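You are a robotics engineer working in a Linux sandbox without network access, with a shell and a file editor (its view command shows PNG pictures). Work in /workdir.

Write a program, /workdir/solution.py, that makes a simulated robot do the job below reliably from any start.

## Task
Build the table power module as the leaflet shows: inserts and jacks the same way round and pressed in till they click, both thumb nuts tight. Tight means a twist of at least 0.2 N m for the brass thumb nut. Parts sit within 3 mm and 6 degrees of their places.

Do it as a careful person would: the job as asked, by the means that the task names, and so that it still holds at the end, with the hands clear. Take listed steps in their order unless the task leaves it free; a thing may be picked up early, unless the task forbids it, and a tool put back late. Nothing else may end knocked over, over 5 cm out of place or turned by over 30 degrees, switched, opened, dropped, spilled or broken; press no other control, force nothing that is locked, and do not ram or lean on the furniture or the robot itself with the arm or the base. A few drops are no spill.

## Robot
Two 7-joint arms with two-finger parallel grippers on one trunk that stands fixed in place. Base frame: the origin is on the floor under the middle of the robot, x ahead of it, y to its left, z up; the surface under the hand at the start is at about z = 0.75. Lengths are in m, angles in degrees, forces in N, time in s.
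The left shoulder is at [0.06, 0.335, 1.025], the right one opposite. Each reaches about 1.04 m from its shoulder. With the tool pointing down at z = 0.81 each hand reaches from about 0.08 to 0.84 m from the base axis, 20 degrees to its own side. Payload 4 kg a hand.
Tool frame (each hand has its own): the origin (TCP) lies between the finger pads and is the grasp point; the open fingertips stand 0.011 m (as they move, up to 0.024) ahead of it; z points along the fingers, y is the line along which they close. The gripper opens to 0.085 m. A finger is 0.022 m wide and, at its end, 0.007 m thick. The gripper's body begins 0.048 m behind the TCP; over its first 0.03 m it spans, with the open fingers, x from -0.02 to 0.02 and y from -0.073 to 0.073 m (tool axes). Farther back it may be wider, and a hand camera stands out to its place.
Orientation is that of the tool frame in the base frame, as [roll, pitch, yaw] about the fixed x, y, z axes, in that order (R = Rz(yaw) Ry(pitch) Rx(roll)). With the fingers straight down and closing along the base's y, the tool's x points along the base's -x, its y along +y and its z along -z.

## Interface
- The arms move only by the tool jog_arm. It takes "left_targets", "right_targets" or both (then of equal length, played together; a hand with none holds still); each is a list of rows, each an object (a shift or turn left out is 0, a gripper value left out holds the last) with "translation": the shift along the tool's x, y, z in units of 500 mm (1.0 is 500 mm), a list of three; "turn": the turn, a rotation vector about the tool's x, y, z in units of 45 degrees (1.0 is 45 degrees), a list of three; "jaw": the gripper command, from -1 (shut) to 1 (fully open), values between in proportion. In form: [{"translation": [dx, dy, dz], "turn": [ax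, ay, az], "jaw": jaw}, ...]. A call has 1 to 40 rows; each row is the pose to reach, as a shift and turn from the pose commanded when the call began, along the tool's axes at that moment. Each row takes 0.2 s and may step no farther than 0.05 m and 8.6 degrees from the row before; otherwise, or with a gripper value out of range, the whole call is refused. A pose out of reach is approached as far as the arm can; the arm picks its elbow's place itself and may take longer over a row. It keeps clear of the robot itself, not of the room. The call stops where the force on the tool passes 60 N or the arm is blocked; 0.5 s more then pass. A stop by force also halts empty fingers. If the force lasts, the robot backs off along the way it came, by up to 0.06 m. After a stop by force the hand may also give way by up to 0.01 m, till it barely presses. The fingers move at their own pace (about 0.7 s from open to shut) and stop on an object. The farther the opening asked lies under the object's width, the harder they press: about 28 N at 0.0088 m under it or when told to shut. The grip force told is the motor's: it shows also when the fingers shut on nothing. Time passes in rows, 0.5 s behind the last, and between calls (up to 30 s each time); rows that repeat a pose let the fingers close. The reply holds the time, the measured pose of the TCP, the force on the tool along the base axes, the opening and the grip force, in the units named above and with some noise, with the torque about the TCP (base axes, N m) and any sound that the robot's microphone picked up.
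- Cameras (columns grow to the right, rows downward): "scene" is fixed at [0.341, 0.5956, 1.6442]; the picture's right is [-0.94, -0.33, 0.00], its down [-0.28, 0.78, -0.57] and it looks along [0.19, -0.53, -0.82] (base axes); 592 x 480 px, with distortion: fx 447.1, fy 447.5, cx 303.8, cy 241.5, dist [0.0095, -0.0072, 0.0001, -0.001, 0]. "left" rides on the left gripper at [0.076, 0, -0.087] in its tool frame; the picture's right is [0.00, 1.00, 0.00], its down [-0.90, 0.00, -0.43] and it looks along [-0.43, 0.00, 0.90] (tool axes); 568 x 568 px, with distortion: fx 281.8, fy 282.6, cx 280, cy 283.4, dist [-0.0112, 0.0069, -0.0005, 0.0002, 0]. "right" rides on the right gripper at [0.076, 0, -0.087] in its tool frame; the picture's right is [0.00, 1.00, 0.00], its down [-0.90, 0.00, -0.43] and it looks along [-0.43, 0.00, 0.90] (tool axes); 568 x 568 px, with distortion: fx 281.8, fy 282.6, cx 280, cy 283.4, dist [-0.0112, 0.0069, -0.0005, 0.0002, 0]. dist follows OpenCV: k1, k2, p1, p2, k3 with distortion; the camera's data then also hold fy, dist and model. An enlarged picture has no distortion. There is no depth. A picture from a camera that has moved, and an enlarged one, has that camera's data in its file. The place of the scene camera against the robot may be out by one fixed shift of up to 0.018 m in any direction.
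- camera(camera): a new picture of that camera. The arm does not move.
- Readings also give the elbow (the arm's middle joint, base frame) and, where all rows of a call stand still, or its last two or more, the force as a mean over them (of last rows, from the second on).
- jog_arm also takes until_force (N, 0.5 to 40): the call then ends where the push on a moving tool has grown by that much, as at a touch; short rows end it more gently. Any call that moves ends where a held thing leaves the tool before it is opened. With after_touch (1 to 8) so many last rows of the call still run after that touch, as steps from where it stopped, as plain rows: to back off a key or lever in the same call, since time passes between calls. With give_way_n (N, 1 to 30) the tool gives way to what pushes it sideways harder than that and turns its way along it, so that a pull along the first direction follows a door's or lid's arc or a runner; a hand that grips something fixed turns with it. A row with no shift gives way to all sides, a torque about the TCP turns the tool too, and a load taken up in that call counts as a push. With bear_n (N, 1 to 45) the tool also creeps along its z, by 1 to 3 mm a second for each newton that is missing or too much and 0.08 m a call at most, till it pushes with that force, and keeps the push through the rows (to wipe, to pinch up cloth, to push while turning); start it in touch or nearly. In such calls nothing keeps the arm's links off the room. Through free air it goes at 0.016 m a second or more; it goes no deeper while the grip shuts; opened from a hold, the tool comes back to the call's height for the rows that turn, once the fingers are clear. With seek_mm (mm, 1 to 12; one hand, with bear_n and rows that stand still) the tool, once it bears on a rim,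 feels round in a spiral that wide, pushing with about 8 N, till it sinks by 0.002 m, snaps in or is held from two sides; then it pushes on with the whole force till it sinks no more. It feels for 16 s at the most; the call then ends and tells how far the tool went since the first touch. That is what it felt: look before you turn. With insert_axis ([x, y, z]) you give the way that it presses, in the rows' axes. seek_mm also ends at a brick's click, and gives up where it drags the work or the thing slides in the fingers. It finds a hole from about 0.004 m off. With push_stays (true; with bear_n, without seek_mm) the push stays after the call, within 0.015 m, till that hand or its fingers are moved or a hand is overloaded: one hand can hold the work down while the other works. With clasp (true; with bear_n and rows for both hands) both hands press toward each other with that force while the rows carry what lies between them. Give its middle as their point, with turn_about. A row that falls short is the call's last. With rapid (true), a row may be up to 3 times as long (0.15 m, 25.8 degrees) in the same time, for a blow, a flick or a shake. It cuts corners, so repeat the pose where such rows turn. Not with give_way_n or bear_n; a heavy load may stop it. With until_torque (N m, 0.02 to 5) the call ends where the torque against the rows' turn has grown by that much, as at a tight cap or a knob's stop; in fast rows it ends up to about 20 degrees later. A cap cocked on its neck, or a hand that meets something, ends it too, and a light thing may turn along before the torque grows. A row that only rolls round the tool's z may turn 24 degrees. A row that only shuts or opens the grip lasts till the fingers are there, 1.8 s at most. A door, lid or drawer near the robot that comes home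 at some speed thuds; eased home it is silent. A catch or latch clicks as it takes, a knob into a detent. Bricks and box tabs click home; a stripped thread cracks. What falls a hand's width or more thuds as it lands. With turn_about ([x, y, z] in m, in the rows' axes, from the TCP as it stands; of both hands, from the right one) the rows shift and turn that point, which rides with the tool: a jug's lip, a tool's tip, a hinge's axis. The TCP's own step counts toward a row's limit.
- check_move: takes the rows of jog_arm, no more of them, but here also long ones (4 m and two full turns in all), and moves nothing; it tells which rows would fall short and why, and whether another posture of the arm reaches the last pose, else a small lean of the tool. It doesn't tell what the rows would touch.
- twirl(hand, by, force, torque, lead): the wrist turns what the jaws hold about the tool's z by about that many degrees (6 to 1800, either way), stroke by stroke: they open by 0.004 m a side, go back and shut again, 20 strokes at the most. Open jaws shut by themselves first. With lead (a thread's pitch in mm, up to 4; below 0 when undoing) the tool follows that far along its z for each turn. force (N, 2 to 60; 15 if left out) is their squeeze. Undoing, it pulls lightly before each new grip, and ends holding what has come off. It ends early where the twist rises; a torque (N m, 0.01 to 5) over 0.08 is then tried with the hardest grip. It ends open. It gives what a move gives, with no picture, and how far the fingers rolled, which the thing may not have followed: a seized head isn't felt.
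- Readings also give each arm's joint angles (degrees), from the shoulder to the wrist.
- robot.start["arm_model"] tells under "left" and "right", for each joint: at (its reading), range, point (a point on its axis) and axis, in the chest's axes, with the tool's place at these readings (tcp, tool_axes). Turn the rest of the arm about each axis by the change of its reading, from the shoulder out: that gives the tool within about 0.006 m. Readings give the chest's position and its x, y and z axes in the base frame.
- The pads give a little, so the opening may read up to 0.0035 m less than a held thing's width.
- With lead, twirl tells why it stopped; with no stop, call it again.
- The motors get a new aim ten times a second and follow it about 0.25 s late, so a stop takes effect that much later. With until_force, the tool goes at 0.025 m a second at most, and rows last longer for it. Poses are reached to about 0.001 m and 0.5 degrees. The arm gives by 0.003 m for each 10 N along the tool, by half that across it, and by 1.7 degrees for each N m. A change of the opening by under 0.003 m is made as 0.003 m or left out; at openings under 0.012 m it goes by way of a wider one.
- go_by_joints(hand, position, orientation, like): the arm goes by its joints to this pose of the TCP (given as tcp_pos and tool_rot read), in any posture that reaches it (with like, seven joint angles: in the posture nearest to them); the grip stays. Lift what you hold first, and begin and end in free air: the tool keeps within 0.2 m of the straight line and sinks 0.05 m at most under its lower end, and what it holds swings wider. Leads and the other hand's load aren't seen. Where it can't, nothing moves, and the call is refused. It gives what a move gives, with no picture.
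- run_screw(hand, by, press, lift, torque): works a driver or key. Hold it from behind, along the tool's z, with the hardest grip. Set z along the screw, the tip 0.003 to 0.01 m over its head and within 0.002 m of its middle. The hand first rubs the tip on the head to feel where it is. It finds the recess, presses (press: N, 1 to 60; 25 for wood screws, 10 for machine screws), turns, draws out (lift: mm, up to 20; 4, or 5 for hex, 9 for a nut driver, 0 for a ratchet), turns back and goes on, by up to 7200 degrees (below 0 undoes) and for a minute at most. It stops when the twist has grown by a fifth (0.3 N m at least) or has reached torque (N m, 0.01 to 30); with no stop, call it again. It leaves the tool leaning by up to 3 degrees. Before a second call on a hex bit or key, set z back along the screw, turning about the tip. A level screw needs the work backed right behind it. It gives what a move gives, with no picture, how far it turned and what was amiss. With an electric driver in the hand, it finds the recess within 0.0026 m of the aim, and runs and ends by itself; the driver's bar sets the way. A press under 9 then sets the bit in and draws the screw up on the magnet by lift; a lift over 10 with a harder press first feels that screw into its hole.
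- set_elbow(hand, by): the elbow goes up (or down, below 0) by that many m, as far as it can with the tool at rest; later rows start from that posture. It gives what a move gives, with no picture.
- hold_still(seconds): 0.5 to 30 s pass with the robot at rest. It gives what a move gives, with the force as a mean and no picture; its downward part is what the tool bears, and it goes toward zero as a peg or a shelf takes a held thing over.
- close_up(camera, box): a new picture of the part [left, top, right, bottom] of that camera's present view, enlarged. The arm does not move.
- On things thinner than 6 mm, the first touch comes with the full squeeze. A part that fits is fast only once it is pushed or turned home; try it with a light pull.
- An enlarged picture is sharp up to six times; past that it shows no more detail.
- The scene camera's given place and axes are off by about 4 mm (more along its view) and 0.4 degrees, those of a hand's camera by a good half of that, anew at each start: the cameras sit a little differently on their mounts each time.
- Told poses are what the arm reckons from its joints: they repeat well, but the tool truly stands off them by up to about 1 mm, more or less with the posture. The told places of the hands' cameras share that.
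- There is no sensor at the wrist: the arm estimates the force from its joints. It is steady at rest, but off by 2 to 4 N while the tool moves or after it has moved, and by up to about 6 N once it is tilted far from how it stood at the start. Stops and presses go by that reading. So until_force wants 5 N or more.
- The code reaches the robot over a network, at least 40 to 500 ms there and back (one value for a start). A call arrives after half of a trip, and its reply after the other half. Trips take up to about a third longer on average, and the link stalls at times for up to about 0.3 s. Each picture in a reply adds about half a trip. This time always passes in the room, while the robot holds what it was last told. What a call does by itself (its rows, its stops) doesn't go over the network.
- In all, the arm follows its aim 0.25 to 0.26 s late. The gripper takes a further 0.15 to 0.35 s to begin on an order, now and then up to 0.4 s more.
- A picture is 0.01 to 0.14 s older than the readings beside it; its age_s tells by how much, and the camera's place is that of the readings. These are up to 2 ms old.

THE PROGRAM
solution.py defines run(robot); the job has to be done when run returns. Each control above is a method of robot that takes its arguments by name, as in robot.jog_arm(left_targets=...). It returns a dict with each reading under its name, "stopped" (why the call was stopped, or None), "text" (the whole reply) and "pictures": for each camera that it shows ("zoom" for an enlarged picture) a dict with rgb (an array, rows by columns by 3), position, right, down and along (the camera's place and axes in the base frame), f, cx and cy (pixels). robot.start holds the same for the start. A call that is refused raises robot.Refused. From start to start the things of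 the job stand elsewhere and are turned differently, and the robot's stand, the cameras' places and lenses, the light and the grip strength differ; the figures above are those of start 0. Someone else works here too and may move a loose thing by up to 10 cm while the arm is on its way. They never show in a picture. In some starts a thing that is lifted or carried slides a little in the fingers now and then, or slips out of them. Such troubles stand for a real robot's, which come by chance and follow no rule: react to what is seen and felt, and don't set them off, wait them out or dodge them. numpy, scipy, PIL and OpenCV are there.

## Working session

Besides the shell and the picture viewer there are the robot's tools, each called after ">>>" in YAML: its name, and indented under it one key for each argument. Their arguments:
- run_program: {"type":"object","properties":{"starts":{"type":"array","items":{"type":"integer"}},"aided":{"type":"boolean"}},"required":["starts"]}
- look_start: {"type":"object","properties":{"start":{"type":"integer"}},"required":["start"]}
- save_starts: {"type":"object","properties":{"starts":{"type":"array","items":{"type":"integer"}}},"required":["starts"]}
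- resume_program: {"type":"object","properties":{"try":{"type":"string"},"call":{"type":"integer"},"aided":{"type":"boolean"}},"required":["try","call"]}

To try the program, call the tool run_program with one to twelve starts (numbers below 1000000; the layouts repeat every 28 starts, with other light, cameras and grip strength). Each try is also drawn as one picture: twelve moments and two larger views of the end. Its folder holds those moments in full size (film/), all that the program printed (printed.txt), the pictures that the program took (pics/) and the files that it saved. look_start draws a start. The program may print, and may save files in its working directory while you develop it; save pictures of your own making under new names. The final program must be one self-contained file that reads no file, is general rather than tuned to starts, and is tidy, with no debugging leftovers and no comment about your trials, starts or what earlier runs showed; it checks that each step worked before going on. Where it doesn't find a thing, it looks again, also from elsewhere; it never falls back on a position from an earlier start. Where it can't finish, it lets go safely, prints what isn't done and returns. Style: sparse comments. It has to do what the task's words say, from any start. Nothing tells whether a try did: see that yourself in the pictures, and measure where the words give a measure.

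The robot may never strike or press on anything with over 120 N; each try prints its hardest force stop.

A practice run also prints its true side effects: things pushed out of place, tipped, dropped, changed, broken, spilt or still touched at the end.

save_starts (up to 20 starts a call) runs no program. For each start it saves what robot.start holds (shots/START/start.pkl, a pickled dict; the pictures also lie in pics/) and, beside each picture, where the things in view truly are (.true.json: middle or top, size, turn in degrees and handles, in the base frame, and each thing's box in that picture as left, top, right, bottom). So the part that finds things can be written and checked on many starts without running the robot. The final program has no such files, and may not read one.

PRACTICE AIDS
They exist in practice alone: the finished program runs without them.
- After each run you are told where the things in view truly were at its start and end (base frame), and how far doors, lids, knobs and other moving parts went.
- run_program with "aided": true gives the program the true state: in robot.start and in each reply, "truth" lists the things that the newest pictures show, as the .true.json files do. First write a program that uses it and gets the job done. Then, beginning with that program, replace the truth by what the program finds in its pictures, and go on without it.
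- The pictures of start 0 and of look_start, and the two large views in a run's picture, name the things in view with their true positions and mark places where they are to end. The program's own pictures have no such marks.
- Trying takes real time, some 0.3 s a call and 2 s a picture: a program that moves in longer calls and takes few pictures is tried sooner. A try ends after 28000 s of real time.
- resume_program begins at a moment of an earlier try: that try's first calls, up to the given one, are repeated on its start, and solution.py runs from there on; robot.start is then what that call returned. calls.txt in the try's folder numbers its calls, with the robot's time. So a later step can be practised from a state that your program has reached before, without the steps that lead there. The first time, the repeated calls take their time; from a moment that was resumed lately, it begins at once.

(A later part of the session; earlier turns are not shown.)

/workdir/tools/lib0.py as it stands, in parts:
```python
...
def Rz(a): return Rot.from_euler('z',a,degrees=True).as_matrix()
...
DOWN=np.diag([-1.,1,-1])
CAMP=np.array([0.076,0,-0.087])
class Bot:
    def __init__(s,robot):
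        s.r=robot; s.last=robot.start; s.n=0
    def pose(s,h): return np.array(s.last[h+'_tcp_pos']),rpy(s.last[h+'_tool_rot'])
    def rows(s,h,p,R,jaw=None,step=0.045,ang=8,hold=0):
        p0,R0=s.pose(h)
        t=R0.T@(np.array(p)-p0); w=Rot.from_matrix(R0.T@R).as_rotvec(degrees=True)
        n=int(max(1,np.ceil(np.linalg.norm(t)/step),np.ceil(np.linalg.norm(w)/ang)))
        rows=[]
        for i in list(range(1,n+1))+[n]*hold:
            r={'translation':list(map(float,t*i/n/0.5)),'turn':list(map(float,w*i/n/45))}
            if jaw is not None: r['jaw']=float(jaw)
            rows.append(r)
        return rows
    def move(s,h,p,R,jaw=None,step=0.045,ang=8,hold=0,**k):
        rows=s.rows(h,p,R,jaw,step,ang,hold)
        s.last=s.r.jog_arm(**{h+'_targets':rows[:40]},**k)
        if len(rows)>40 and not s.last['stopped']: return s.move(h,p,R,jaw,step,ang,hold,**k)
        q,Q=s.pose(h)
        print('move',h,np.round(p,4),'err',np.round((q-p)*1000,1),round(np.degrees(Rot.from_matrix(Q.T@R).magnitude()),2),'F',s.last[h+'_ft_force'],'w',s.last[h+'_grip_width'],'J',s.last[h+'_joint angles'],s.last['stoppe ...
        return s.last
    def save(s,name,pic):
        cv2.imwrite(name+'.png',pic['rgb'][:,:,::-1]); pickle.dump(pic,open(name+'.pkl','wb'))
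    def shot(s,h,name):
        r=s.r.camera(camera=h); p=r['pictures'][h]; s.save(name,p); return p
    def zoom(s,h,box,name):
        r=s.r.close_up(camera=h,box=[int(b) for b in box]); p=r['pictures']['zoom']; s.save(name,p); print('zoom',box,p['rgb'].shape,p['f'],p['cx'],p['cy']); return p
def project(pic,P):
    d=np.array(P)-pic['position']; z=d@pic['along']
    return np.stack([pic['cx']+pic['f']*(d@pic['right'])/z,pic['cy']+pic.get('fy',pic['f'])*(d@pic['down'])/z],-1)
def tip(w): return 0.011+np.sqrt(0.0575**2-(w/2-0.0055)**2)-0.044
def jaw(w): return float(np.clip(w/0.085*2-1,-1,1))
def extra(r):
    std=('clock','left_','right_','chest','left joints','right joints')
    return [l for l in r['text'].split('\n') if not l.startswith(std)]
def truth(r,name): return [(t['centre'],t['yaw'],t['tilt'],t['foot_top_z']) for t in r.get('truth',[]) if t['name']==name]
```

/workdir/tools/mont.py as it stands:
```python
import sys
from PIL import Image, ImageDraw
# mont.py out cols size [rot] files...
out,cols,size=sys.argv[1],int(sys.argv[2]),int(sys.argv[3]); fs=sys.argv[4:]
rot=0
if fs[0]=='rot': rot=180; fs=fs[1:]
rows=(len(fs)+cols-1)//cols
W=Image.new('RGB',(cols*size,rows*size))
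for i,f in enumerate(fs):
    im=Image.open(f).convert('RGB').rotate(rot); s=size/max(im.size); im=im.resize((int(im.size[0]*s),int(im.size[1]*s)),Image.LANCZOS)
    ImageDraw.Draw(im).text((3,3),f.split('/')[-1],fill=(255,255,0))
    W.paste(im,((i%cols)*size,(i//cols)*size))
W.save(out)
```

```bash
cd /workdir/runs; d=$(ls | tail -1); cat $d/printed.txt | cut -c1-220
```

```text
move left [0.55 0.24 0.86] err [-0.1 -0.1 -0.3] 0.25 F [-0.3, -0.4, 1.1] w 0.0 J [-3.8, 39.1, -22.9, 90.7, 17.7, 54.1, 155.1] None []
     [] 22.3 [0.5499, 0.2399, 0.8597]
move left [0.55 0.24 0.79] err [-0.3 -0.1  0.2] 0.41 F [-0.2, 0.6, 1.8] w 0.0 J [-1.7, 45.1, -19.5, 94.2, 20.0, 44.3, 152.7] None []
     [] 22.7 [0.5497, 0.2399, 0.7902]
move left [0.55 0.24 0.77] err [ 0.1  0.6 11.3] 0.22 F [0.2, -0.6, 1.8] w 0.0 J [-1.9, 45.9, -19.4, 94.6, 20.3, 42.9, 153.0] stopped in row 14 (left hand): the force on the tool changed by as much as was asked; the comma
     ["stopped in row 14 (left hand): the force on the tool changed by as much as was asked; the commanded pose now lies on the row's line, as far along as the tool got"] 22.7 [0.5501, 0.2406, 0.7813]
move left [0.55 0.24 0.88] err [ 0.1 -0.9  0.7] 0.22 F [-0.8, 1.5, 1.4] w 0.0 J [-4.4, 37.4, -23.9, 89.5, 17.0, 56.6, 155.6] None []
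     [] 22.6 [0.5501, 0.2391, 0.8807]
move left [0.607 0.074 0.88 ] err [ 0.5  1.  -0.9] 0.17 F [-0.7, 0.1, -0.2] w 0.0 J [15.2, 50.0, -21.3, 63.4, 17.4, 69.6, 144.5] None []
     [] 22.3 [0.6075, 0.075, 0.8791]
move left [0.637 0.074 0.835] err [-0.6 -0.8 -0.6] 0.17 F [-0.5, -0.1, 1.9] w 0.0 J [15.4, 56.5, -20.6, 58.1, 18.5, 68.3, 145.8] None []
     [] 22.5 [0.6364, 0.0732, 0.8344]
move left [0.637 0.074 0.8  ] err [ 0.2 -0.5 19.1] 0.17 F [-0.3, 1.0, 1.7] w 0.0 J [15.4, 57.6, -20.5, 58.8, 18.8, 66.7, 145.6] stopped in row 22 (left hand): the force on the tool changed by as much as was asked; the co
     ["stopped in row 22 (left hand): the force on the tool changed by as much as was asked; the commanded pose now lies on the row's line, as far along as the tool got"] 21.7 [0.6372, 0.0735, 0.8191]
move left [0.637 0.074 0.88 ] err [ 0.  -0.5  0.2] 0.46 F [-1.3, -0.1, 2.0] w 0.0 J [15.3, 53.7, -21.5, 55.2, 18.0, 73.6, 146.0] None []
     [] 22.3 [0.637, 0.0735, 0.8802]
move left [0.607 0.074 0.88 ] err [-1.3  1.  -0.3] 0.32 F [-0.2, 0.9, 0.9] w 0.0 J [14.9, 49.6, -22.1, 64.3, 18.0, 68.9, 143.9] None []
     [] 22.4 [0.6057, 0.075, 0.8797]
move left [0.607 0.074 0.805] err [ 0.3 -0.6  0.2] 0.46 F [-1.8, 0.9, 1.7] w 0.0 J [14.9, 55.3, -21.3, 67.3, 19.6, 61.0, 142.8] None []
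     [] 22.4 [0.6073, 0.0734, 0.8052]
move left [0.607 0.074 0.775] err [ 0.2 -0.1 18.4] 0.46 F [-0.7, 0.6, 1.3] w 0.0 J [14.9, 56.2, -21.2, 67.9, 20.0, 59.6, 142.5] stopped in row 18 (left hand): the force on the tool changed by as much as was asked; the co
     ["stopped in row 18 (left hand): the force on the tool changed by as much as was asked; the commanded pose now lies on the row's line, as far along as the tool got"] 22.6 [0.6072, 0.0739, 0.7934]
move left [0.607 0.074 0.88 ] err [ 0.  -0.7 -1.3] 0.33 F [-1.6, 1.8, 0.5] w 0.0 J [14.9, 50.3, -22.8, 63.3, 18.9, 69.8, 143.4] None []
     [] 22.9 [0.607, 0.0733, 0.8787]
move left [0.523 0.315 0.88 ] err [  39.5 -113.     0.7] 57.0 F [-1.2, 1.4, 0.4] w 0.0853 J [-15.8, 88.7, -117.3, 84.8, 91.8, 117.3, 175.3] None []
     ['left hand out of reach, approached as far as the arm can: row 9 (row 9: joint 6, 7 at its end (1 is at the shoulder); short by 0.008 m and 4.0 degrees)'] 0.0 [0.5625, 0.202, 0.8807]
move left [0.523  0.315  0.8059] err [  39.5 -113.    74.8] 57.0 F [-1.3, 1.4, 0.4] w 0.0651 J [-15.8, 88.7, -117.3, 84.8, 91.8, 117.3, 175.3] None []
     ['left hand out of reach, approached as far as the arm can: row 1 (row 1: joint 6, 7 at its end (1 is at the shoulder); short by 0.018 m and 7.0 degrees)'] 0.0 [0.5625, 0.202, 0.8807]
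move left [0.523  0.315  0.8059] err [  39.5 -113.    74.7] 57.0 F [-1.2, 1.4, 0.4] w 0.0 J [-15.8, 88.7, -117.3, 84.8, 91.8, 117.3, 175.3] None []
     ['left hand out of reach, approached as far as the arm can: row 1 (row 1: joint 6, 7 at its end (1 is at the shoulder); short by 0.018 m and 7.0 degrees)'] 20.2 [0.5625, 0.202, 0.8806]
move left [0.523 0.315 0.9  ] err [  37.9 -112.3  -19.2] 57.0 F [-1.0, 0.4, 0.5] w 0.0 J [-16.0, 88.7, -117.3, 85.1, 91.7, 117.4, 175.1] None []
     ['left hand out of reach, approached as far as the arm can: row 1 (row 1: joint 6, 7 at its end (1 is at the shoulder); short by 0.014 m and 7.0 degrees)'] 21.0 [0.5609, 0.2027, 0.8808]
zoom [180, 270, 380, 470] (568, 568, 3) 796.6 284.0 38.4
move left [0.607 0.122 0.9  ] err [-46.1  80.6 -19.3] 26.01 F [-1.0, 0.6, 0.6] w 0.0 J [-16.0, 88.7, -117.3, 85.1, 91.7, 117.4, 175.1] None []
     ['left hand out of reach, approached as far as the arm can: row 1 (row 1: joint 6, 7 at its end (1 is at the shoulder); short by 0.024 m and 7.0 degrees)'] 20.5 [0.5609, 0.2026, 0.8807]
move left [0.607 0.122 0.855] err [-46.1  80.7  25.7] 26.01 F [-1.0, 0.5, 0.6] w 0.0 J [-16.0, 88.7, -117.3, 85.1, 91.7, 117.4, 175.1] None []
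     ['left hand out of reach, approached as far as the arm can: row 1 (row 1: joint 6, 7 at its end (1 is at the shoulder); short by 0.024 m and 7.0 degrees)'] 20.5 [0.5609, 0.2027, 0.8807]
move left [0.607 0.122 0.852] err [-46.1  80.6  28.7] 26.01 F [-1.0, 0.5, 0.6] w 0.0 J [-16.0, 88.7, -117.3, 85.1, 91.7, 117.4, 175.1] None []
     ['left hand out of reach, approached as far as the arm can: row 1 (row 1: joint 6, 7 at its end (1 is at the shoulder); short by 0.024 m and 7.0 degrees)'] 20.3 [0.5609, 0.2026, 0.8807]
move left [0.607  0.122  0.8495] err [-46.1  80.7  31.2] 26.01 F [-1.1, 0.6, 0.5] w 0.0 J [-16.0, 88.7, -117.3, 85.1, 91.7, 117.4, 175.1] None []
     ['left hand out of reach, approached as far as the arm can: row 1 (row 1: joint 6, 7 at its end (1 is at the shoulder); short by 0.025 m and 7.0 degrees)'] 20.5 [0.5609, 0.2027, 0.8807]
move left [0.607 0.122 0.847] err [-46.1  80.6  33.7] 26.01 F [-1.0, 0.5, 0.6] w 0.0 J [-16.0, 88.7, -117.3, 85.1, 91.7, 117.4, 175.1] None []
     ['left hand out of reach, approached as far as the arm can: row 1 (row 1: joint 6, 7 at its end (1 is at the shoulder); short by 0.025 m and 7.0 degrees)'] 20.3 [0.5609, 0.2026, 0.8807]
move left [0.607  0.122  0.8445] err [-46.1  80.6  36.2] 26.01 F [-1.1, 0.6, 0.5] w 0.0 J [-16.0, 88.7, -117.3, 85.1, 91.7, 117.4, 175.1] None []
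     ['left hand out of reach, approached as far as the arm can: row 1 (row 1: joint 6, 7 at its end (1 is at the shoulder); short by 0.025 m and 7.0 degrees)'] 19.8 [0.5609, 0.2026, 0.8807]
move left [0.607 0.122 0.842] err [-46.1  80.6  38.7] 26.01 F [-1.0, 0.5, 0.6] w 0.0 J [-16.0, 88.7, -117.3, 85.1, 91.7, 117.4, 175.1] None []
     ['left hand out of reach, approached as far as the arm can: row 1 (row 1: joint 6, 7 at its end (1 is at the shoulder); short by 0.025 m and 7.0 degrees)'] 20.3 [0.5609, 0.2026, 0.8807]
move left [0.607  0.122  0.8395] err [-46.8  80.5  40.2] 26.0 F [0.5, 1.1, 0.0] w 0.0 J [-16.0, 88.8, -117.3, 84.9, 91.4, 117.3, 175.1] None []
     ['left hand out of reach, approached as far as the arm can: row 1 (row 1: joint 6, 7 at its end (1 is at the shoulder); short by 0.025 m and 7.0 degrees)'] 21.3 [0.5602, 0.2025, 0.8797]
move left [0.607 0.122 0.837] err [-46.9  80.5  42.7] 26.0 F [0.3, 0.8, -0.1] w 0.0 J [-16.0, 88.8, -117.3, 84.9, 91.4, 117.3, 175.2] None []
     ['left hand out of reach, approached as far as the arm can: row 1 (row 1: joint 6, 7 at its end (1 is at the shoulder); short by 0.026 m and 7.0 degrees)'] 20.2 [0.5601, 0.2025, 0.8797]
move left [0.607  0.122  0.8345] err [-46.9  80.5  45.3] 26.0 F [0.4, 0.8, 0.0] w 0.0 J [-16.0, 88.8, -117.3, 84.9, 91.4, 117.3, 175.2] None []
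     ['left hand out of reach, approached as far as the arm can: row 1 (row 1: joint 6, 7 at its end (1 is at the shoulder); short by 0.026 m and 7.0 degrees)'] 20.8 [0.5601, 0.2025, 0.8798]
move left [0.607 0.122 0.832] err [-47.1  81.5  46.7] 26.0 F [1.1, 0.6, 0.2] w 0.0 J [-16.2, 88.9, -117.2, 85.1, 91.4, 117.3, 175.2] None []
     ['left hand out of reach, approached as far as the arm can: row 1 (row 1: joint 6, 7 at its end (1 is at the shoulder); short by 0.026 m and 7.0 degrees)'] 20.6 [0.5599, 0.2035, 0.8787]
move left [0.607  0.122  0.8295] err [-47.1  81.8  49.1] 26.1 F [0.5, -0.5, 0.1] w 0.0 J [-16.0, 88.8, -117.1, 84.5, 91.2, 117.5, 175.4] None []
     ['left hand out of reach, approached as far as the arm can: row 1 (row 1: joint 6, 7 at its end (1 is at the shoulder); short by 0.027 m and 7.0 degrees)'] 20.3 [0.5599, 0.2038, 0.8786]
move left [0.607 0.122 0.827] err [-47.1  81.8  51.5] 26.1 F [0.5, -0.5, 0.1] w 0.0 J [-16.0, 88.8, -117.1, 84.5, 91.2, 117.5, 175.4] None []
     ['left hand out of reach, approached as far as the arm can: row 1 (row 1: joint 6, 7 at its end (1 is at the shoulder); short by 0.027 m and 7.0 degrees)'] 20.5 [0.5599, 0.2038, 0.8785]
move left [0.607  0.122  0.8245] err [-47.1  82.   53.1] 26.1 F [0.2, -0.9, 0.7] w 0.0 J [-16.0, 88.9, -117.0, 84.6, 91.2, 117.4, 175.4] None []
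     ['left hand out of reach, approached as far as the arm can: row 1 (row 1: joint 6, 7 at its end (1 is at the shoulder); short by 0.027 m and 7.0 degrees)'] 20.1 [0.5599, 0.204, 0.8776]
move left [0.607 0.122 0.822] err [-47.1  81.9  55.6] 26.52 F [-0.1, -0.4, 0.3] w 0.0 J [-16.0, 88.9, -117.0, 84.1, 91.0, 117.4, 175.2] None []
     ['left hand out of reach, approached as far as the arm can: row 1 (row 1: joint 6, 7 at its end (1 is at the shoulder); short by 0.027 m and 7.0 degrees)'] 20.3 [0.5599, 0.2039, 0.8776]
move left [0.607  0.122  0.8195] err [-47.6  82.9  57.8] 26.62 F [-0.3, -0.7, 0.5] w 0.0 J [-16.2, 88.9, -117.0, 84.2, 90.9, 117.4, 175.2] None []
     ['left hand out of reach, approached as far as the arm can: row 1 (row 1: joint 6, 7 at its end (1 is at the shoulder); short by 0.028 m and 7.0 degrees)'] 20.5 [0.5594, 0.2049, 0.8773]
move left [0.607 0.122 0.817] err [-46.3  83.3  59.4] 26.62 F [0.1, -0.7, 1.4] w 0.0 J [-16.2, 89.0, -116.9, 84.1, 91.0, 117.3, 175.4] None []
     ['left hand out of reach, approached as far as the arm can: row 1 (row 1: joint 6, 7 at its end (1 is at the shoulder); short by 0.028 m and 7.0 degrees)'] 20.3 [0.5607, 0.2053, 0.8764]
move left [0.607  0.122  0.8145] err [-46.4  83.3  61.9] 26.52 F [0.0, -0.6, 1.5] w 0.0 J [-16.2, 89.0, -116.9, 84.1, 91.0, 117.3, 175.4] None []
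     ['left hand out of reach, approached as far as the arm can: row 1 (row 1: joint 6, 7 at its end (1 is at the shoulder); short by 0.028 m and 7.0 degrees)'] 21.1 [0.5606, 0.2053, 0.8764]
move left [0.607 0.122 0.812] err [-46.8  83.8  63.7] 26.64 F [-0.9, 0.1, 2.3] w 0.0 J [-16.1, 89.0, -116.8, 83.7, 90.8, 117.5, 175.5] None []
     ['left hand out of reach, approached as far as the arm can: row 1 (row 1: joint 6, 7 at its end (1 is at the shoulder); short by 0.029 m and 7.0 degrees)'] 20.2 [0.5602, 0.2058, 0.8757]
move left [0.607  0.122  0.8095] err [-46.8  83.8  65.2] 26.64 F [-1.6, -0.4, 1.7] w 0.0 J [-16.1, 89.1, -116.7, 83.8, 90.9, 117.4, 175.5] None []
     ['left hand out of reach, approached as far as the arm can: row 1 (row 1: joint 6, 7 at its end (1 is at the shoulder); short by 0.029 m and 7.0 degrees)'] 20.4 [0.5602, 0.2058, 0.8747]
move left [0.5602 0.2058 0.8747] err [-0.1  0.   0. ] 26.64 F [-1.7, -0.4, 1.6] w 0.0605 J [-16.1, 89.1, -116.7, 83.8, 90.9, 117.4, 175.5] None []
     ['left hand out of reach, approached as far as the arm can: row 1 (row 1: joint 6, 7 at its end (1 is at the shoulder); short by 0.0 m and 7.0 degrees)'] 0.1 [0.5601, 0.2058, 0.8747]
move left [0.607 0.122 0.87 ] err [-46.9  83.8   4.7] 26.64 F [-1.7, -0.5, 1.7] w 0.0605 J [-16.1, 89.1, -116.7, 83.8, 90.9, 117.4, 175.5] None []
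     ['left hand out of reach, approached as far as the arm can: row 1 (row 1: joint 6, 7 at its end (1 is at the shoulder); short by 0.024 m and 7.0 degrees)'] 0.0 [0.5601, 0.2058, 0.8747]
[([0.632, 0.375, 0.777], -59.0, 0, [0.758, 0.796]), ([0.763, 0.309, 0.775], -55.0, 13, [0.75, 0.8]), ([0.523, 0.315, 0.777], -121.0, 0, [0.758, 0.796])] [([0.607, 0.059, 0.791], -90.0, 0, [0.758, 0.824])]
```

```bash
cd /workdir; python3 - <<'E'
s=open('tools/lib0.py').read()
old=s[s.index("        print('move',h"):s.index("        return s.last\n    def save")]
new="""        L=s.last
        print(h[0],np.round(q*1000,1),'e',np.round((q-p)*1000,1),round(np.degrees(Rot.from_matrix(Q.T@R).magnitude()),1),'F',L[h+'_ft_force'],'w',L[h+'_grip_width'],L[h+'_grip_force'],[e[:110] for e in extra(L)] or '')
"""
s=s.replace(old,new).replace("; print('zoom',box,p['rgb'].shape,p['f'],p['cx'],p['cy'])","")
open('tools/lib0.py','w').write(s)
E
cat tools/lib0.py > solution.py; cat >> solution.py <<'E'
def run(robot):
    b=Bot(robot); h='left'
    def mv(p,R,j=None,**k): return b.move(h,np.array(p,float),R,j,**k)
    G=Rz(59)@DOWN
    mv([0.523,0.315,0.88],G,1)
    z=0.796-0.011+tip(0.045)
    mv([0.523,0.315,z],G,jaw(0.065))
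    mv([0.523,0.315,z],G,-1)
    mv([0.523,0.315,0.90],G)
    b.shot(h,'held')
    b.zoom(h,[180,270,380,470],'heldz')
    G=Rz(90)@DOWN
    mv([0.607,0.122,0.90],G)
    mv([0.607,0.122,0.855],G)
    b.shot(h,'hover')
    for k in range(18):
        r=mv([0.607,0.122,0.848-k*0.0025],G,hold=2)
        if r[h+'_ft_force'][2]>35 or r['stopped']: break
    b.shot(h,'in')
    mv(b.pose(h)[0],G,jaw(0.06))
    mv([0.607,0.122,0.87],G)
    p=b.shot(h,'out'); r=robot.camera(camera='scene'); print(truth(r,'socket insert'),truth(r,'power module channel'))
E
```

```text
(no output)
```

>>> run_program:
  starts: [0]
  aided: true

```text
start 0: the program ran to its end; ended at 37 s after 31 calls; force stops 0; side effects: none; picture: runs/006_start0/film.png
truly, at the start (base frame, m): face frame middle [0.492, 0.05, 0.764], turned -90.0 degrees; switch insert middle [0.698, 0.12, 0.777], turned -63.0 degrees; socket insert middle [0.632, 0.375, 0.777], turned -59.0 degrees; socket insert middle [0.763, 0.309, 0.775], turned -55.0 degrees; socket insert middle [0.523, 0.315, 0.777], turned -121.0 degrees; charger insert middle [0.531, 0.446, 0.777], turned 119.0 degrees; data insert middle [0.674, -0.275, 0.777], turned 29.0 degrees; yellow data jack middle [0.631, -0.346, 0.765], turned -116.0 degrees; green data jack middle [0.497, -0.265, 0.765], turned -60.0 degrees; brass thumb nut middle [0.461, 0.384, 0.765], turned -110.0 degrees; brass thumb nut middle [0.607, -0.191, 0.765], turned -131.0 degrees; power module channel middle [0.607, 0.059, 0.791], turned -90.0 degrees; green work board middle [0.597, 0.05, 0.754], turned -90.0 degrees
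truly, at the end (base frame, m): face frame middle [0.493, 0.05, 0.764], turned -90.0 degrees; switch insert middle [0.699, 0.12, 0.777], turned -63.0 degrees; socket insert middle [0.633, 0.375, 0.777], turned -59.0 degrees; socket insert middle [0.764, 0.309, 0.775], turned -55.0 degrees; socket insert middle [0.608, 0.123, 0.789], turned -90.0 degrees; charger insert middle [0.532, 0.446, 0.777], turned 119.0 degrees; data insert middle [0.675, -0.275, 0.777], turned 29.0 degrees; yellow data jack middle [0.631, -0.346, 0.765], turned -116.0 degrees; green data jack middle [0.498, -0.265, 0.765], turned -59.0 degrees; brass thumb nut middle [0.462, 0.384, 0.765], turned -110.0 degrees; brass thumb nut middle [0.608, -0.191, 0.765], turned -131.0 degrees; power module channel middle [0.607, 0.059, 0.791], turned -90.0 degrees; green work board middle [0.598, 0.05, 0.754], turned -90.0 degrees; power module leaflet middle [0.857, 0.05, 0.883], turned -90.0 degrees; used paper cup middle [1.016, 0.174, 0.796], turned -110.0 degrees
l [523.  316.  879.6] e [ 0.   1.  -0.4] 0.1 F [-1.4, -0.2, 1.1] w 0.0853 0.0 
l [523.1 314.4 807.1] e [ 0.1 -0.6  0.2] 0.0 F [-0.4, 1.0, 0.3] w 0.0651 0.0 
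l [523.2 314.3 807.4] e [ 0.2 -0.7  0.5] 0.1 F [-0.8, 0.9, 3.0] w 0.0451 27.9 
l [522.9 315.8 899.8] e [-0.1  0.8 -0.2] 0.0 F [-0.1, -0.5, 0.3] w 0.0451 27.7 
l [606.9 121.9 899.4] e [-0.1 -0.1 -0.6] 0.0 F [-0.7, 1.1, -0.3] w 0.0451 28.2 
l [608.  121.2 857.1] e [ 1.  -0.8  2.1] 0.3 F [0.0, -0.5, 1.1] w 0.0451 27.3 
l [605.8 122.2 847.1] e [-1.2  0.2 -0.9] 0.5 F [-0.1, 0.2, 0.2] w 0.0451 27.6 
l [607.3 121.8 844.4] e [ 0.3 -0.2 -1.1] 0.3 F [-0.7, -0.3, 1.4] w 0.0451 28.0 
l [606.8 122.5 843.4] e [-0.2  0.5  0.4] 0.3 F [-0.3, -0.4, 1.9] w 0.0451 28.0 
l [606.4 121.5 840. ] e [-0.6 -0.5 -0.5] 0.6 F [-2.0, -0.4, 1.3] w 0.0451 27.0 
l [606.8 122.6 838.9] e [-0.2  0.6  0.9] 0.2 F [-4.1, -0.9, 3.4] w 0.0451 28.0 
l [606.8 122.2 835.1] e [-0.2  0.2 -0.4] 0.4 F [-4.3, 0.2, 2.5] w 0.0451 27.6 
l [606.6 122.  833.3] e [-0.4  0.   0.3] 0.1 F [-4.2, 0.6, 3.6] w 0.0451 27.5 
l [606.4 121.9 830.3] e [-0.6 -0.1 -0.2] 0.4 F [-3.8, 1.1, 3.0] w 0.0451 27.4 
l [607.2 122.1 828.2] e [0.2 0.1 0.2] 0.1 F [-4.5, 1.9, 2.3] w 0.0451 27.7 
l [607.3 121.9 825.2] e [ 0.3 -0.1 -0.3] 0.1 F [-4.2, 1.4, 1.5] w 0.0451 27.5 
l [606.9 122.1 822.9] e [-0.1  0.1 -0.1] 0.3 F [-3.5, 0.6, 1.8] w 0.0451 27.5 
l [607.4 122.1 821. ] e [0.4 0.1 0.5] 0.1 F [-5.3, 0.0, 1.2] w 0.0451 27.7 
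l [607.3 121.9 820.8] e [ 0.3 -0.1  2.8] 0.1 F [-7.0, 1.4, 4.9] w 0.0451 27.7 
l [607.3 121.9 820.7] e [ 0.3 -0.1  5.2] 0.2 F [-8.8, 1.4, 12.4] w 0.0451 28.5 
l [607.  122.1 819.8] e [0.  0.1 6.8] 0.1 F [-11.4, 3.2, 23.4] w 0.0451 28.2 ['heard: snap']
l [607.3 121.5 817.1] e [ 0.3 -0.5  6.6] 0.2 F [-13.6, 6.0, 34.5] w 0.0447 27.5 
l [607.4 121.5 817.1] e [ 0.4 -0.5  9.1] 0.2 F [-17.7, 6.8, 48.2] w 0.0451 28.2 
l [603.1 121.3 798.9] e [ -4.3  -0.2 -18.2] 0.4 F [-16.0, 3.3, 23.5] w 0.0735 19.9 
l [611.1 123.1 856.6] e [  4.1   1.1 -13.4] 0.5 F [0.2, 0.1, 1.4] w 0.0601 0.0 ['stopped in row 2 (left hand): the held thing left the tool; the commanded pose is now the measured one']
[([0.633, 0.375, 0.777], -59.0, 0, [0.758, 0.796]), ([0.764, 0.309, 0.775], -55.0, 13, [0.75, 0.8]), ([0.608, 0.123, 0.789], -90.0, 0, [0.77, 0.808])] [([0.607, 0.059, 0.791], -90.0, 0, [0.758, 0.824])]
```

```bash
cd /workdir/runs; d=$(ls | tail -1); cat $d/printed.txt | cut -c1-220 | head -12; cd $d; python3 ../../tools/mont.py ../../view/a.png 3 500 held.png heldz.png hover.png in.png out.png
```

```text
l [523.  316.  879.6] e [ 0.   1.  -0.4] 0.1 F [-1.4, -0.2, 1.1] w 0.0853 0.0 
l [523.1 314.4 807.1] e [ 0.1 -0.6  0.2] 0.0 F [-0.4, 1.0, 0.3] w 0.0651 0.0 
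l [523.2 314.3 807.4] e [ 0.2 -0.7  0.5] 0.1 F [-0.8, 0.9, 3.0] w 0.0451 27.9 
l [522.9 315.8 899.8] e [-0.1  0.8 -0.2] 0.0 F [-0.1, -0.5, 0.3] w 0.0451 27.7 
l [606.9 121.9 899.4] e [-0.1 -0.1 -0.6] 0.0 F [-0.7, 1.1, -0.3] w 0.0451 28.2 
l [608.  121.2 857.1] e [ 1.  -0.8  2.1] 0.3 F [0.0, -0.5, 1.1] w 0.0451 27.3 
l [605.8 122.2 847.1] e [-1.2  0.2 -0.9] 0.5 F [-0.1, 0.2, 0.2] w 0.0451 27.6 
l [607.3 121.8 844.4] e [ 0.3 -0.2 -1.1] 0.3 F [-0.7, -0.3, 1.4] w 0.0451 28.0 
l [606.8 122.5 843.4] e [-0.2  0.5  0.4] 0.3 F [-0.3, -0.4, 1.9] w 0.0451 28.0 
l [606.4 121.5 840. ] e [-0.6 -0.5 -0.5] 0.6 F [-2.0, -0.4, 1.3] w 0.0451 27.0 
l [606.8 122.6 838.9] e [-0.2  0.6  0.9] 0.2 F [-4.1, -0.9, 3.4] w 0.0451 28.0 
l [606.8 122.2 835.1] e [-0.2  0.2 -0.4] 0.4 F [-4.3, 0.2, 2.5] w 0.0451 27.6 
```

View /workdir/view/a.png

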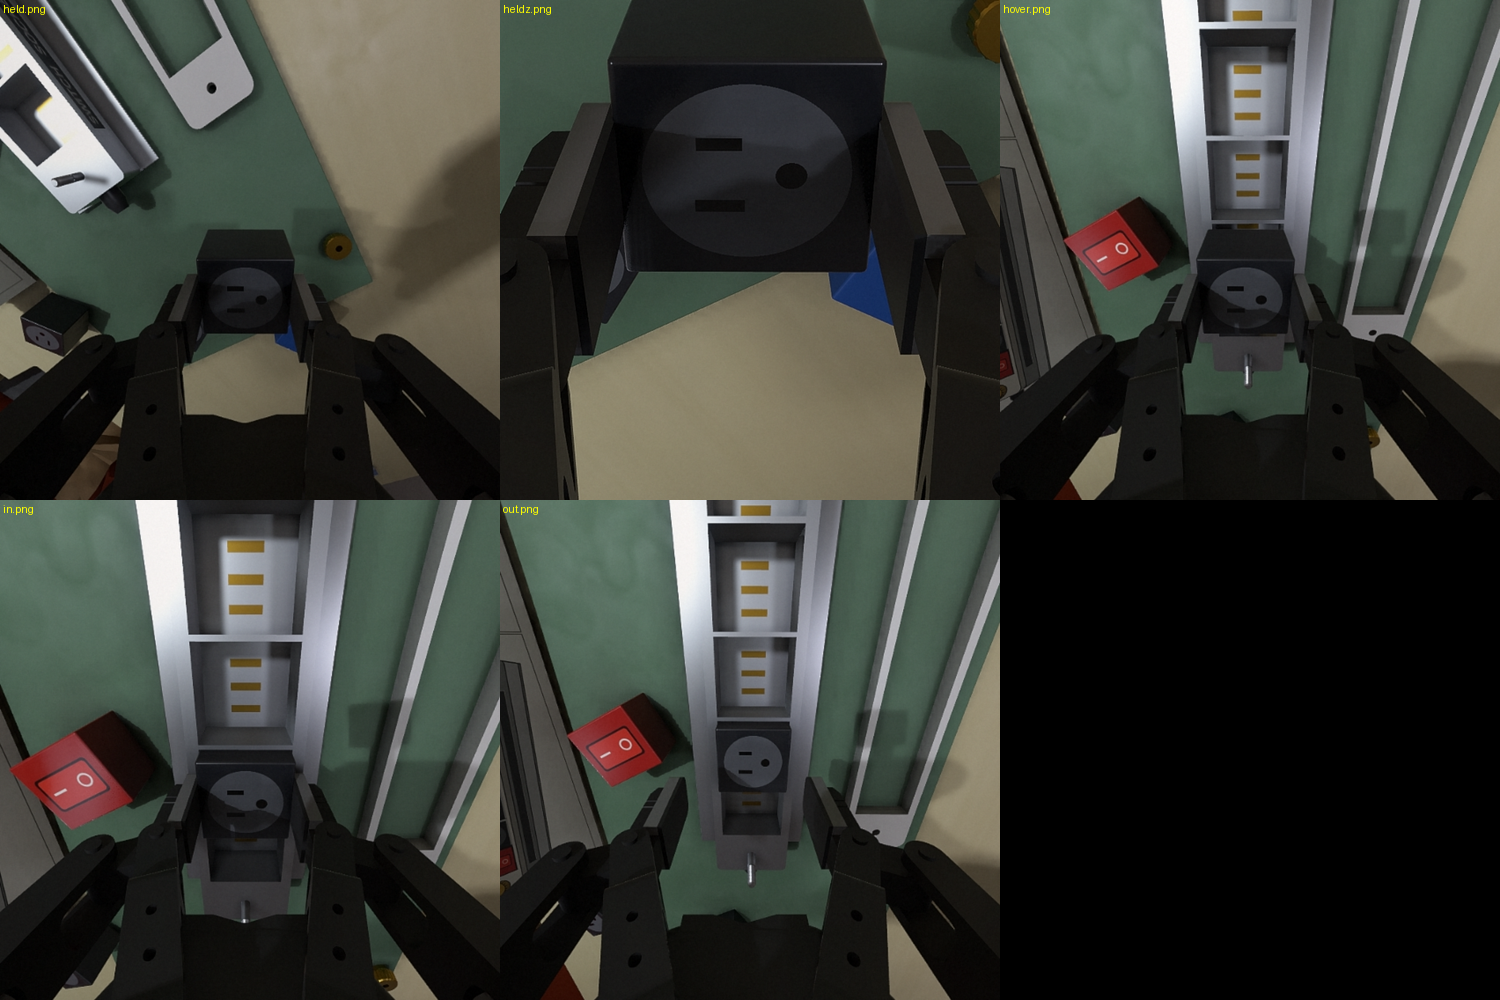

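```bash
cd /workdir; cat > tools/rect.py <<'E'
import sys,pickle,numpy as np,cv2
sys.path.insert(0,'/workdir/tools')
from lib0 import *
def rect(f,c,yaw,half=0.03,n=600,R=None,gain=None):
    p=pickle.load(open(f,'rb'))
    R=Rz(yaw) if R is None else R
    u=(np.arange(n)+0.5)/n*2*half-half
    X,Y=np.meshgrid(u,-u)
    P=np.array(c)+X[...,None]*R[:,0]+Y[...,None]*R[:,1]
    uv=project(p,P).astype(np.float32)
    im=cv2.remap(p['rgb'],uv[...,0],uv[...,1],cv2.INTER_CUBIC)
    im=(255*(im/255.)**0.6).astype(np.uint8)
    im=np.ascontiguousarray(im[:,:,::-1])
    for k in range(-int(half*200),int(half*200)+1):
        q=int(round((k*0.005+half)/(2*half)*n))
        for a,b in (((q,0),(q,8)),((0,q),(8,q)),((q,n-8),(q,n)),((n-8,q),(n,q))): cv2.line(im,a,b,(0,255,255),1)
    return im
E
python3 - <<'E'
import sys; sys.path.insert(0,'/workdir/tools')
from rect import *
d='runs/004_start0/'
ims=[rect(d+'data_top.pkl',[0.674,-0.275,0.796],29),rect(d+'sock_top.pkl',[0.523,0.315,0.796],-121),rect(d+'chg_top.pkl',[0.531,0.446,0.796],119),rect(d+'sw_a.pkl',[0.698,0.12,0.796],-63),
rect(d+'nut_top.pkl',[0.607,-0.191,0.773],0),
rect(d+'gj_b.pkl',np.array([0.497,-0.265,0.7655])-0.014*Rz(-60)[:,0],0,half=0.015,R=np.c_[[0,0,1],Rz(-60)[:,1],-Rz(-60)[:,0]])]
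cv2.imwrite('view/a.png',np.vstack([np.hstack(ims[:3]),np.hstack(ims[3:])]))
ims=[rect(d+'ch_top.pkl',[0.607,-0.09,0.796],-90,0.05,1000),rect(d+'fr_top.pkl',[0.492,-0.09,0.770],-90,0.05,1000)]
cv2.imwrite('view/b.png',np.hstack(ims))
E
```

```text
(no output)
```

View /workdir/view/a.png

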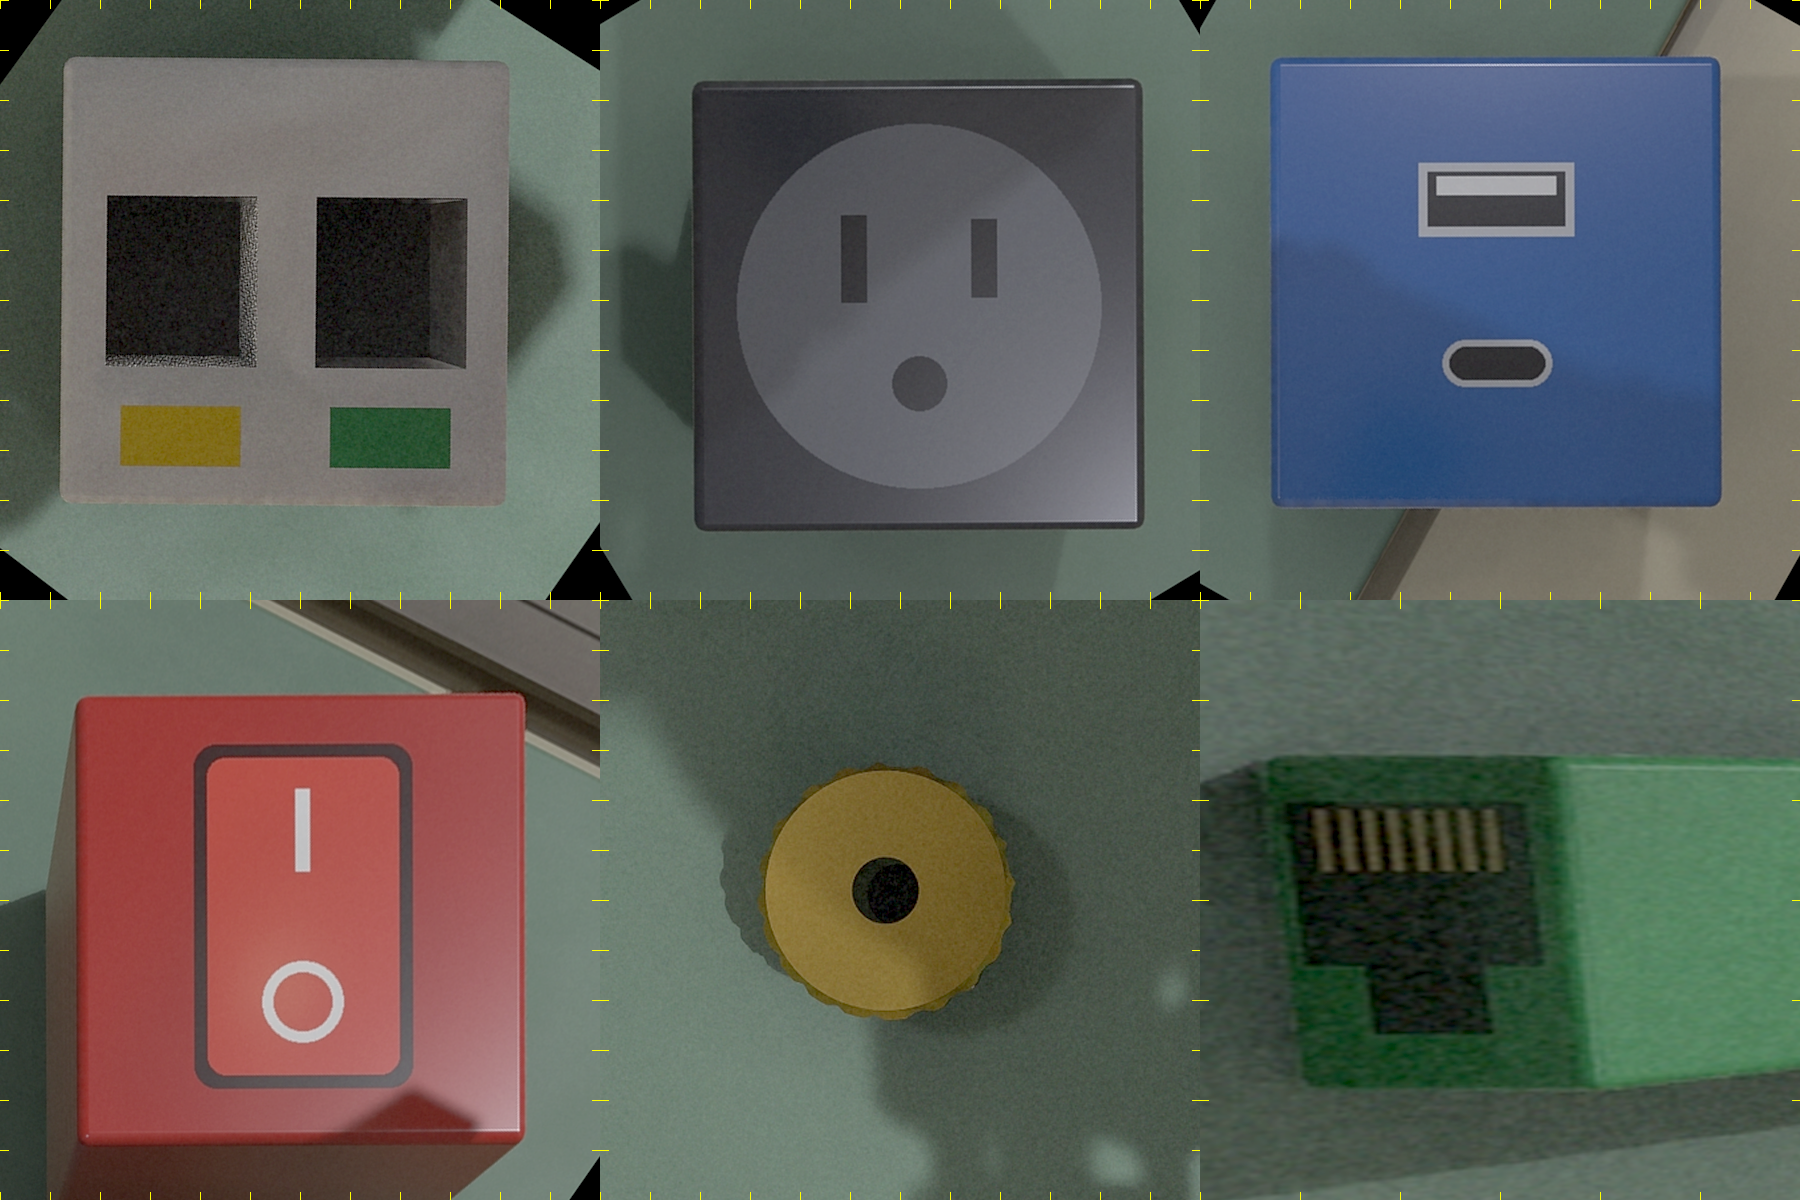

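View /workdir/view/b.png

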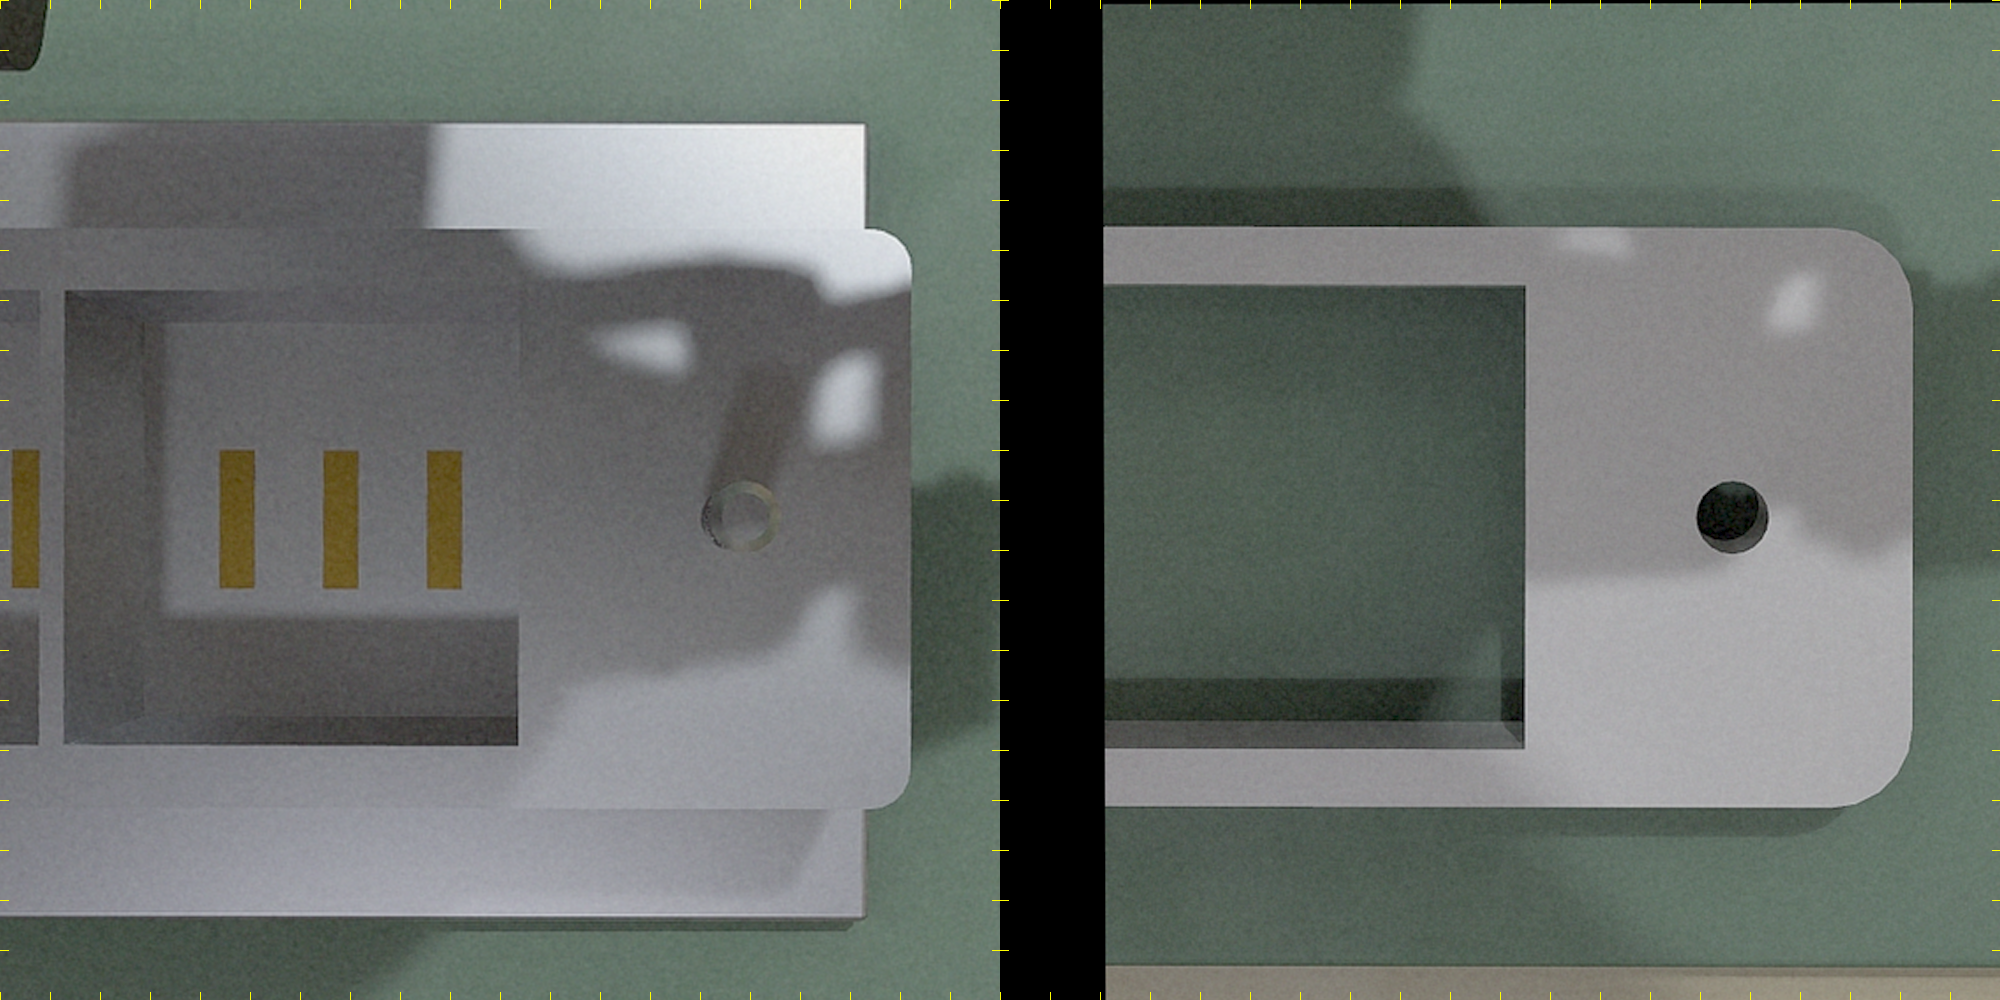

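```bash
cd /workdir; python3 - <<'E'
s=open('tools/lib0.py').read()
s=s.replace("s.r=robot; s.last=robot.start; s.n=0","s.r=robot; s.last=robot.start; s.n=0; s.cmd={h:s.pose(h) for h in ('left','right')}; s.quiet=False")
s=s.replace("        p0,R0=s.pose(h)\n","        p0,R0=s.cmd[h]\n")
s=s.replace("        if len(rows)>40 and","        s.cmd[h]=(np.array(p,float),R)\n        if s.last['stopped'] or len(rows)>40 or 'bear_n' in k or 'give_way_n' in k or 'out of reach' in s.last['text']: s.cmd[h]=s.pose(h)\n        if len(rows)>40 and")
s=s.replace("        print(h[0],","        if not s.quiet or extra(L): print(h[0],")
s=s.replace("e[:110] for","e[:s.wide] for").replace("class Bot:","class Bot:\n    wide=30")
open('tools/lib0.py','w').write(s)
E
cat tools/lib0.py > solution.py; cat >> solution.py <<'E'
def run(robot):
    b=Bot(robot); h='left'
    def mv(p,R,j=None,**k): return b.move(h,np.array(p,float),R,j,**k)
    G=Rz(59)@DOWN
    mv([0.523,0.315,0.88],G,1)
    z=0.796-0.010+tip(0.045)
    mv([0.523,0.315,z],G,jaw(0.065))
    mv([0.523,0.315,z],G,-1)
    mv([0.523,0.315,0.90],G)
    G=Rz(90)@DOWN
    mv([0.607,0.122,0.90],G)
    zt=z+0.038
    for dx,dy,da in [(0,0,0),(1,0,0),(2,0,0),(-0.5,0,0),(-1,0,0),(-2,0,0),(0,0.5,0),(0,1,0),(0,2,0),(0,-0.5,0),(0,-1,0),(0,-2,0),(0.3,0,1.5),(0.3,0,3)]:
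        G=Rz(90+da)@DOWN
        b.quiet=True
        mv([0.607+dx/1000,0.122+dy/1000,zt+0.003],G,hold=1)
        b.quiet=False
        print(dx,dy,da,end=' ')
        mv([0.607+dx/1000,0.122+dy/1000,zt-0.008],G,step=0.001,until_force=8)
        b.quiet=True
        mv([0.607+dx/1000,0.122+dy/1000,zt+0.003],G)
    b.quiet=False; b.wide=400
    G=Rz(90)@DOWN
    mv([0.607+0.002,0.122+0.002,zt+0.002],G)
    r=mv([0.607+0.002,0.122+0.002,zt+0.002],G,hold=4,bear_n=12,seek_mm=4); print(r['clock'])
    r=mv(b.cmd[h][0],b.cmd[h][1],hold=10,bear_n=30); print(r['clock'])
    mv(b.cmd[h][0],G,jaw(0.06))
    mv([0.607,0.122,0.87],G)
    r=robot.camera(camera='scene'); print(truth(r,'socket insert'),truth(r,'power module channel'))
    # frame
    G=Rz(90)@DOWN
    z=0.760+tip(0.058)
    mv([0.492,0.05,0.87],G,1)
    mv([0.492,0.05,z],G,jaw(0.075))
    mv([0.492,0.05,z],G,-1)
    mv([0.492,0.05,0.87],G)
    mv([0.6075,0.05,0.87],G)
    b.shot(h,'fr_hover')
    mv([0.6075,0.05,z+0.07],G)
    b.shot(h,'fr_hover2')
    mv([0.6075,0.05,z+0.036],G,step=0.001,until_force=8)
    b.shot(h,'fr_down')
    mv(b.cmd[h][0],G,jaw(0.075))
    mv([0.607,0.05,0.88],G)
    r=robot.camera(camera='scene'); print(truth(r,'face frame'))
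    # nut
    z=0.760+tip(0.026)
    mv([0.461,0.384,0.88],G,jaw(0.05))
    mv([0.461,0.384,z],G)
    mv([0.461,0.384,z],G,-1)
    mv([0.461,0.384,0.88],G)
    mv([0.6075,0.214,0.88],G)
    mv([0.6075,0.214,z+0.07],G)
    b.shot(h,'nut_hover'); b.zoom(h,[220,230,340,350],'nut_hoverz')
    mv([0.6075,0.214,z+0.05],G,step=0.001,until_force=6)
    b.zoom(h,[220,230,340,350],'nut_onz')
    for k in range(3):
        r=robot.twirl(hand=h,by=1080,lead=1.0,torque=0.3); b.last=r
        print(r['clock'],r[h+'_tcp_pos'],r[h+'_tool_rot'],r[h+'_ft_force'],r[h+'_torque'],r[h+'_grip_width'],extra(r))
        b.zoom(h,[220,230,340,350],f'nut_t{k}')
        r=robot.camera(camera='scene'); print(truth(r,'brass thumb nut'))
E
```

```text
(no output)
```

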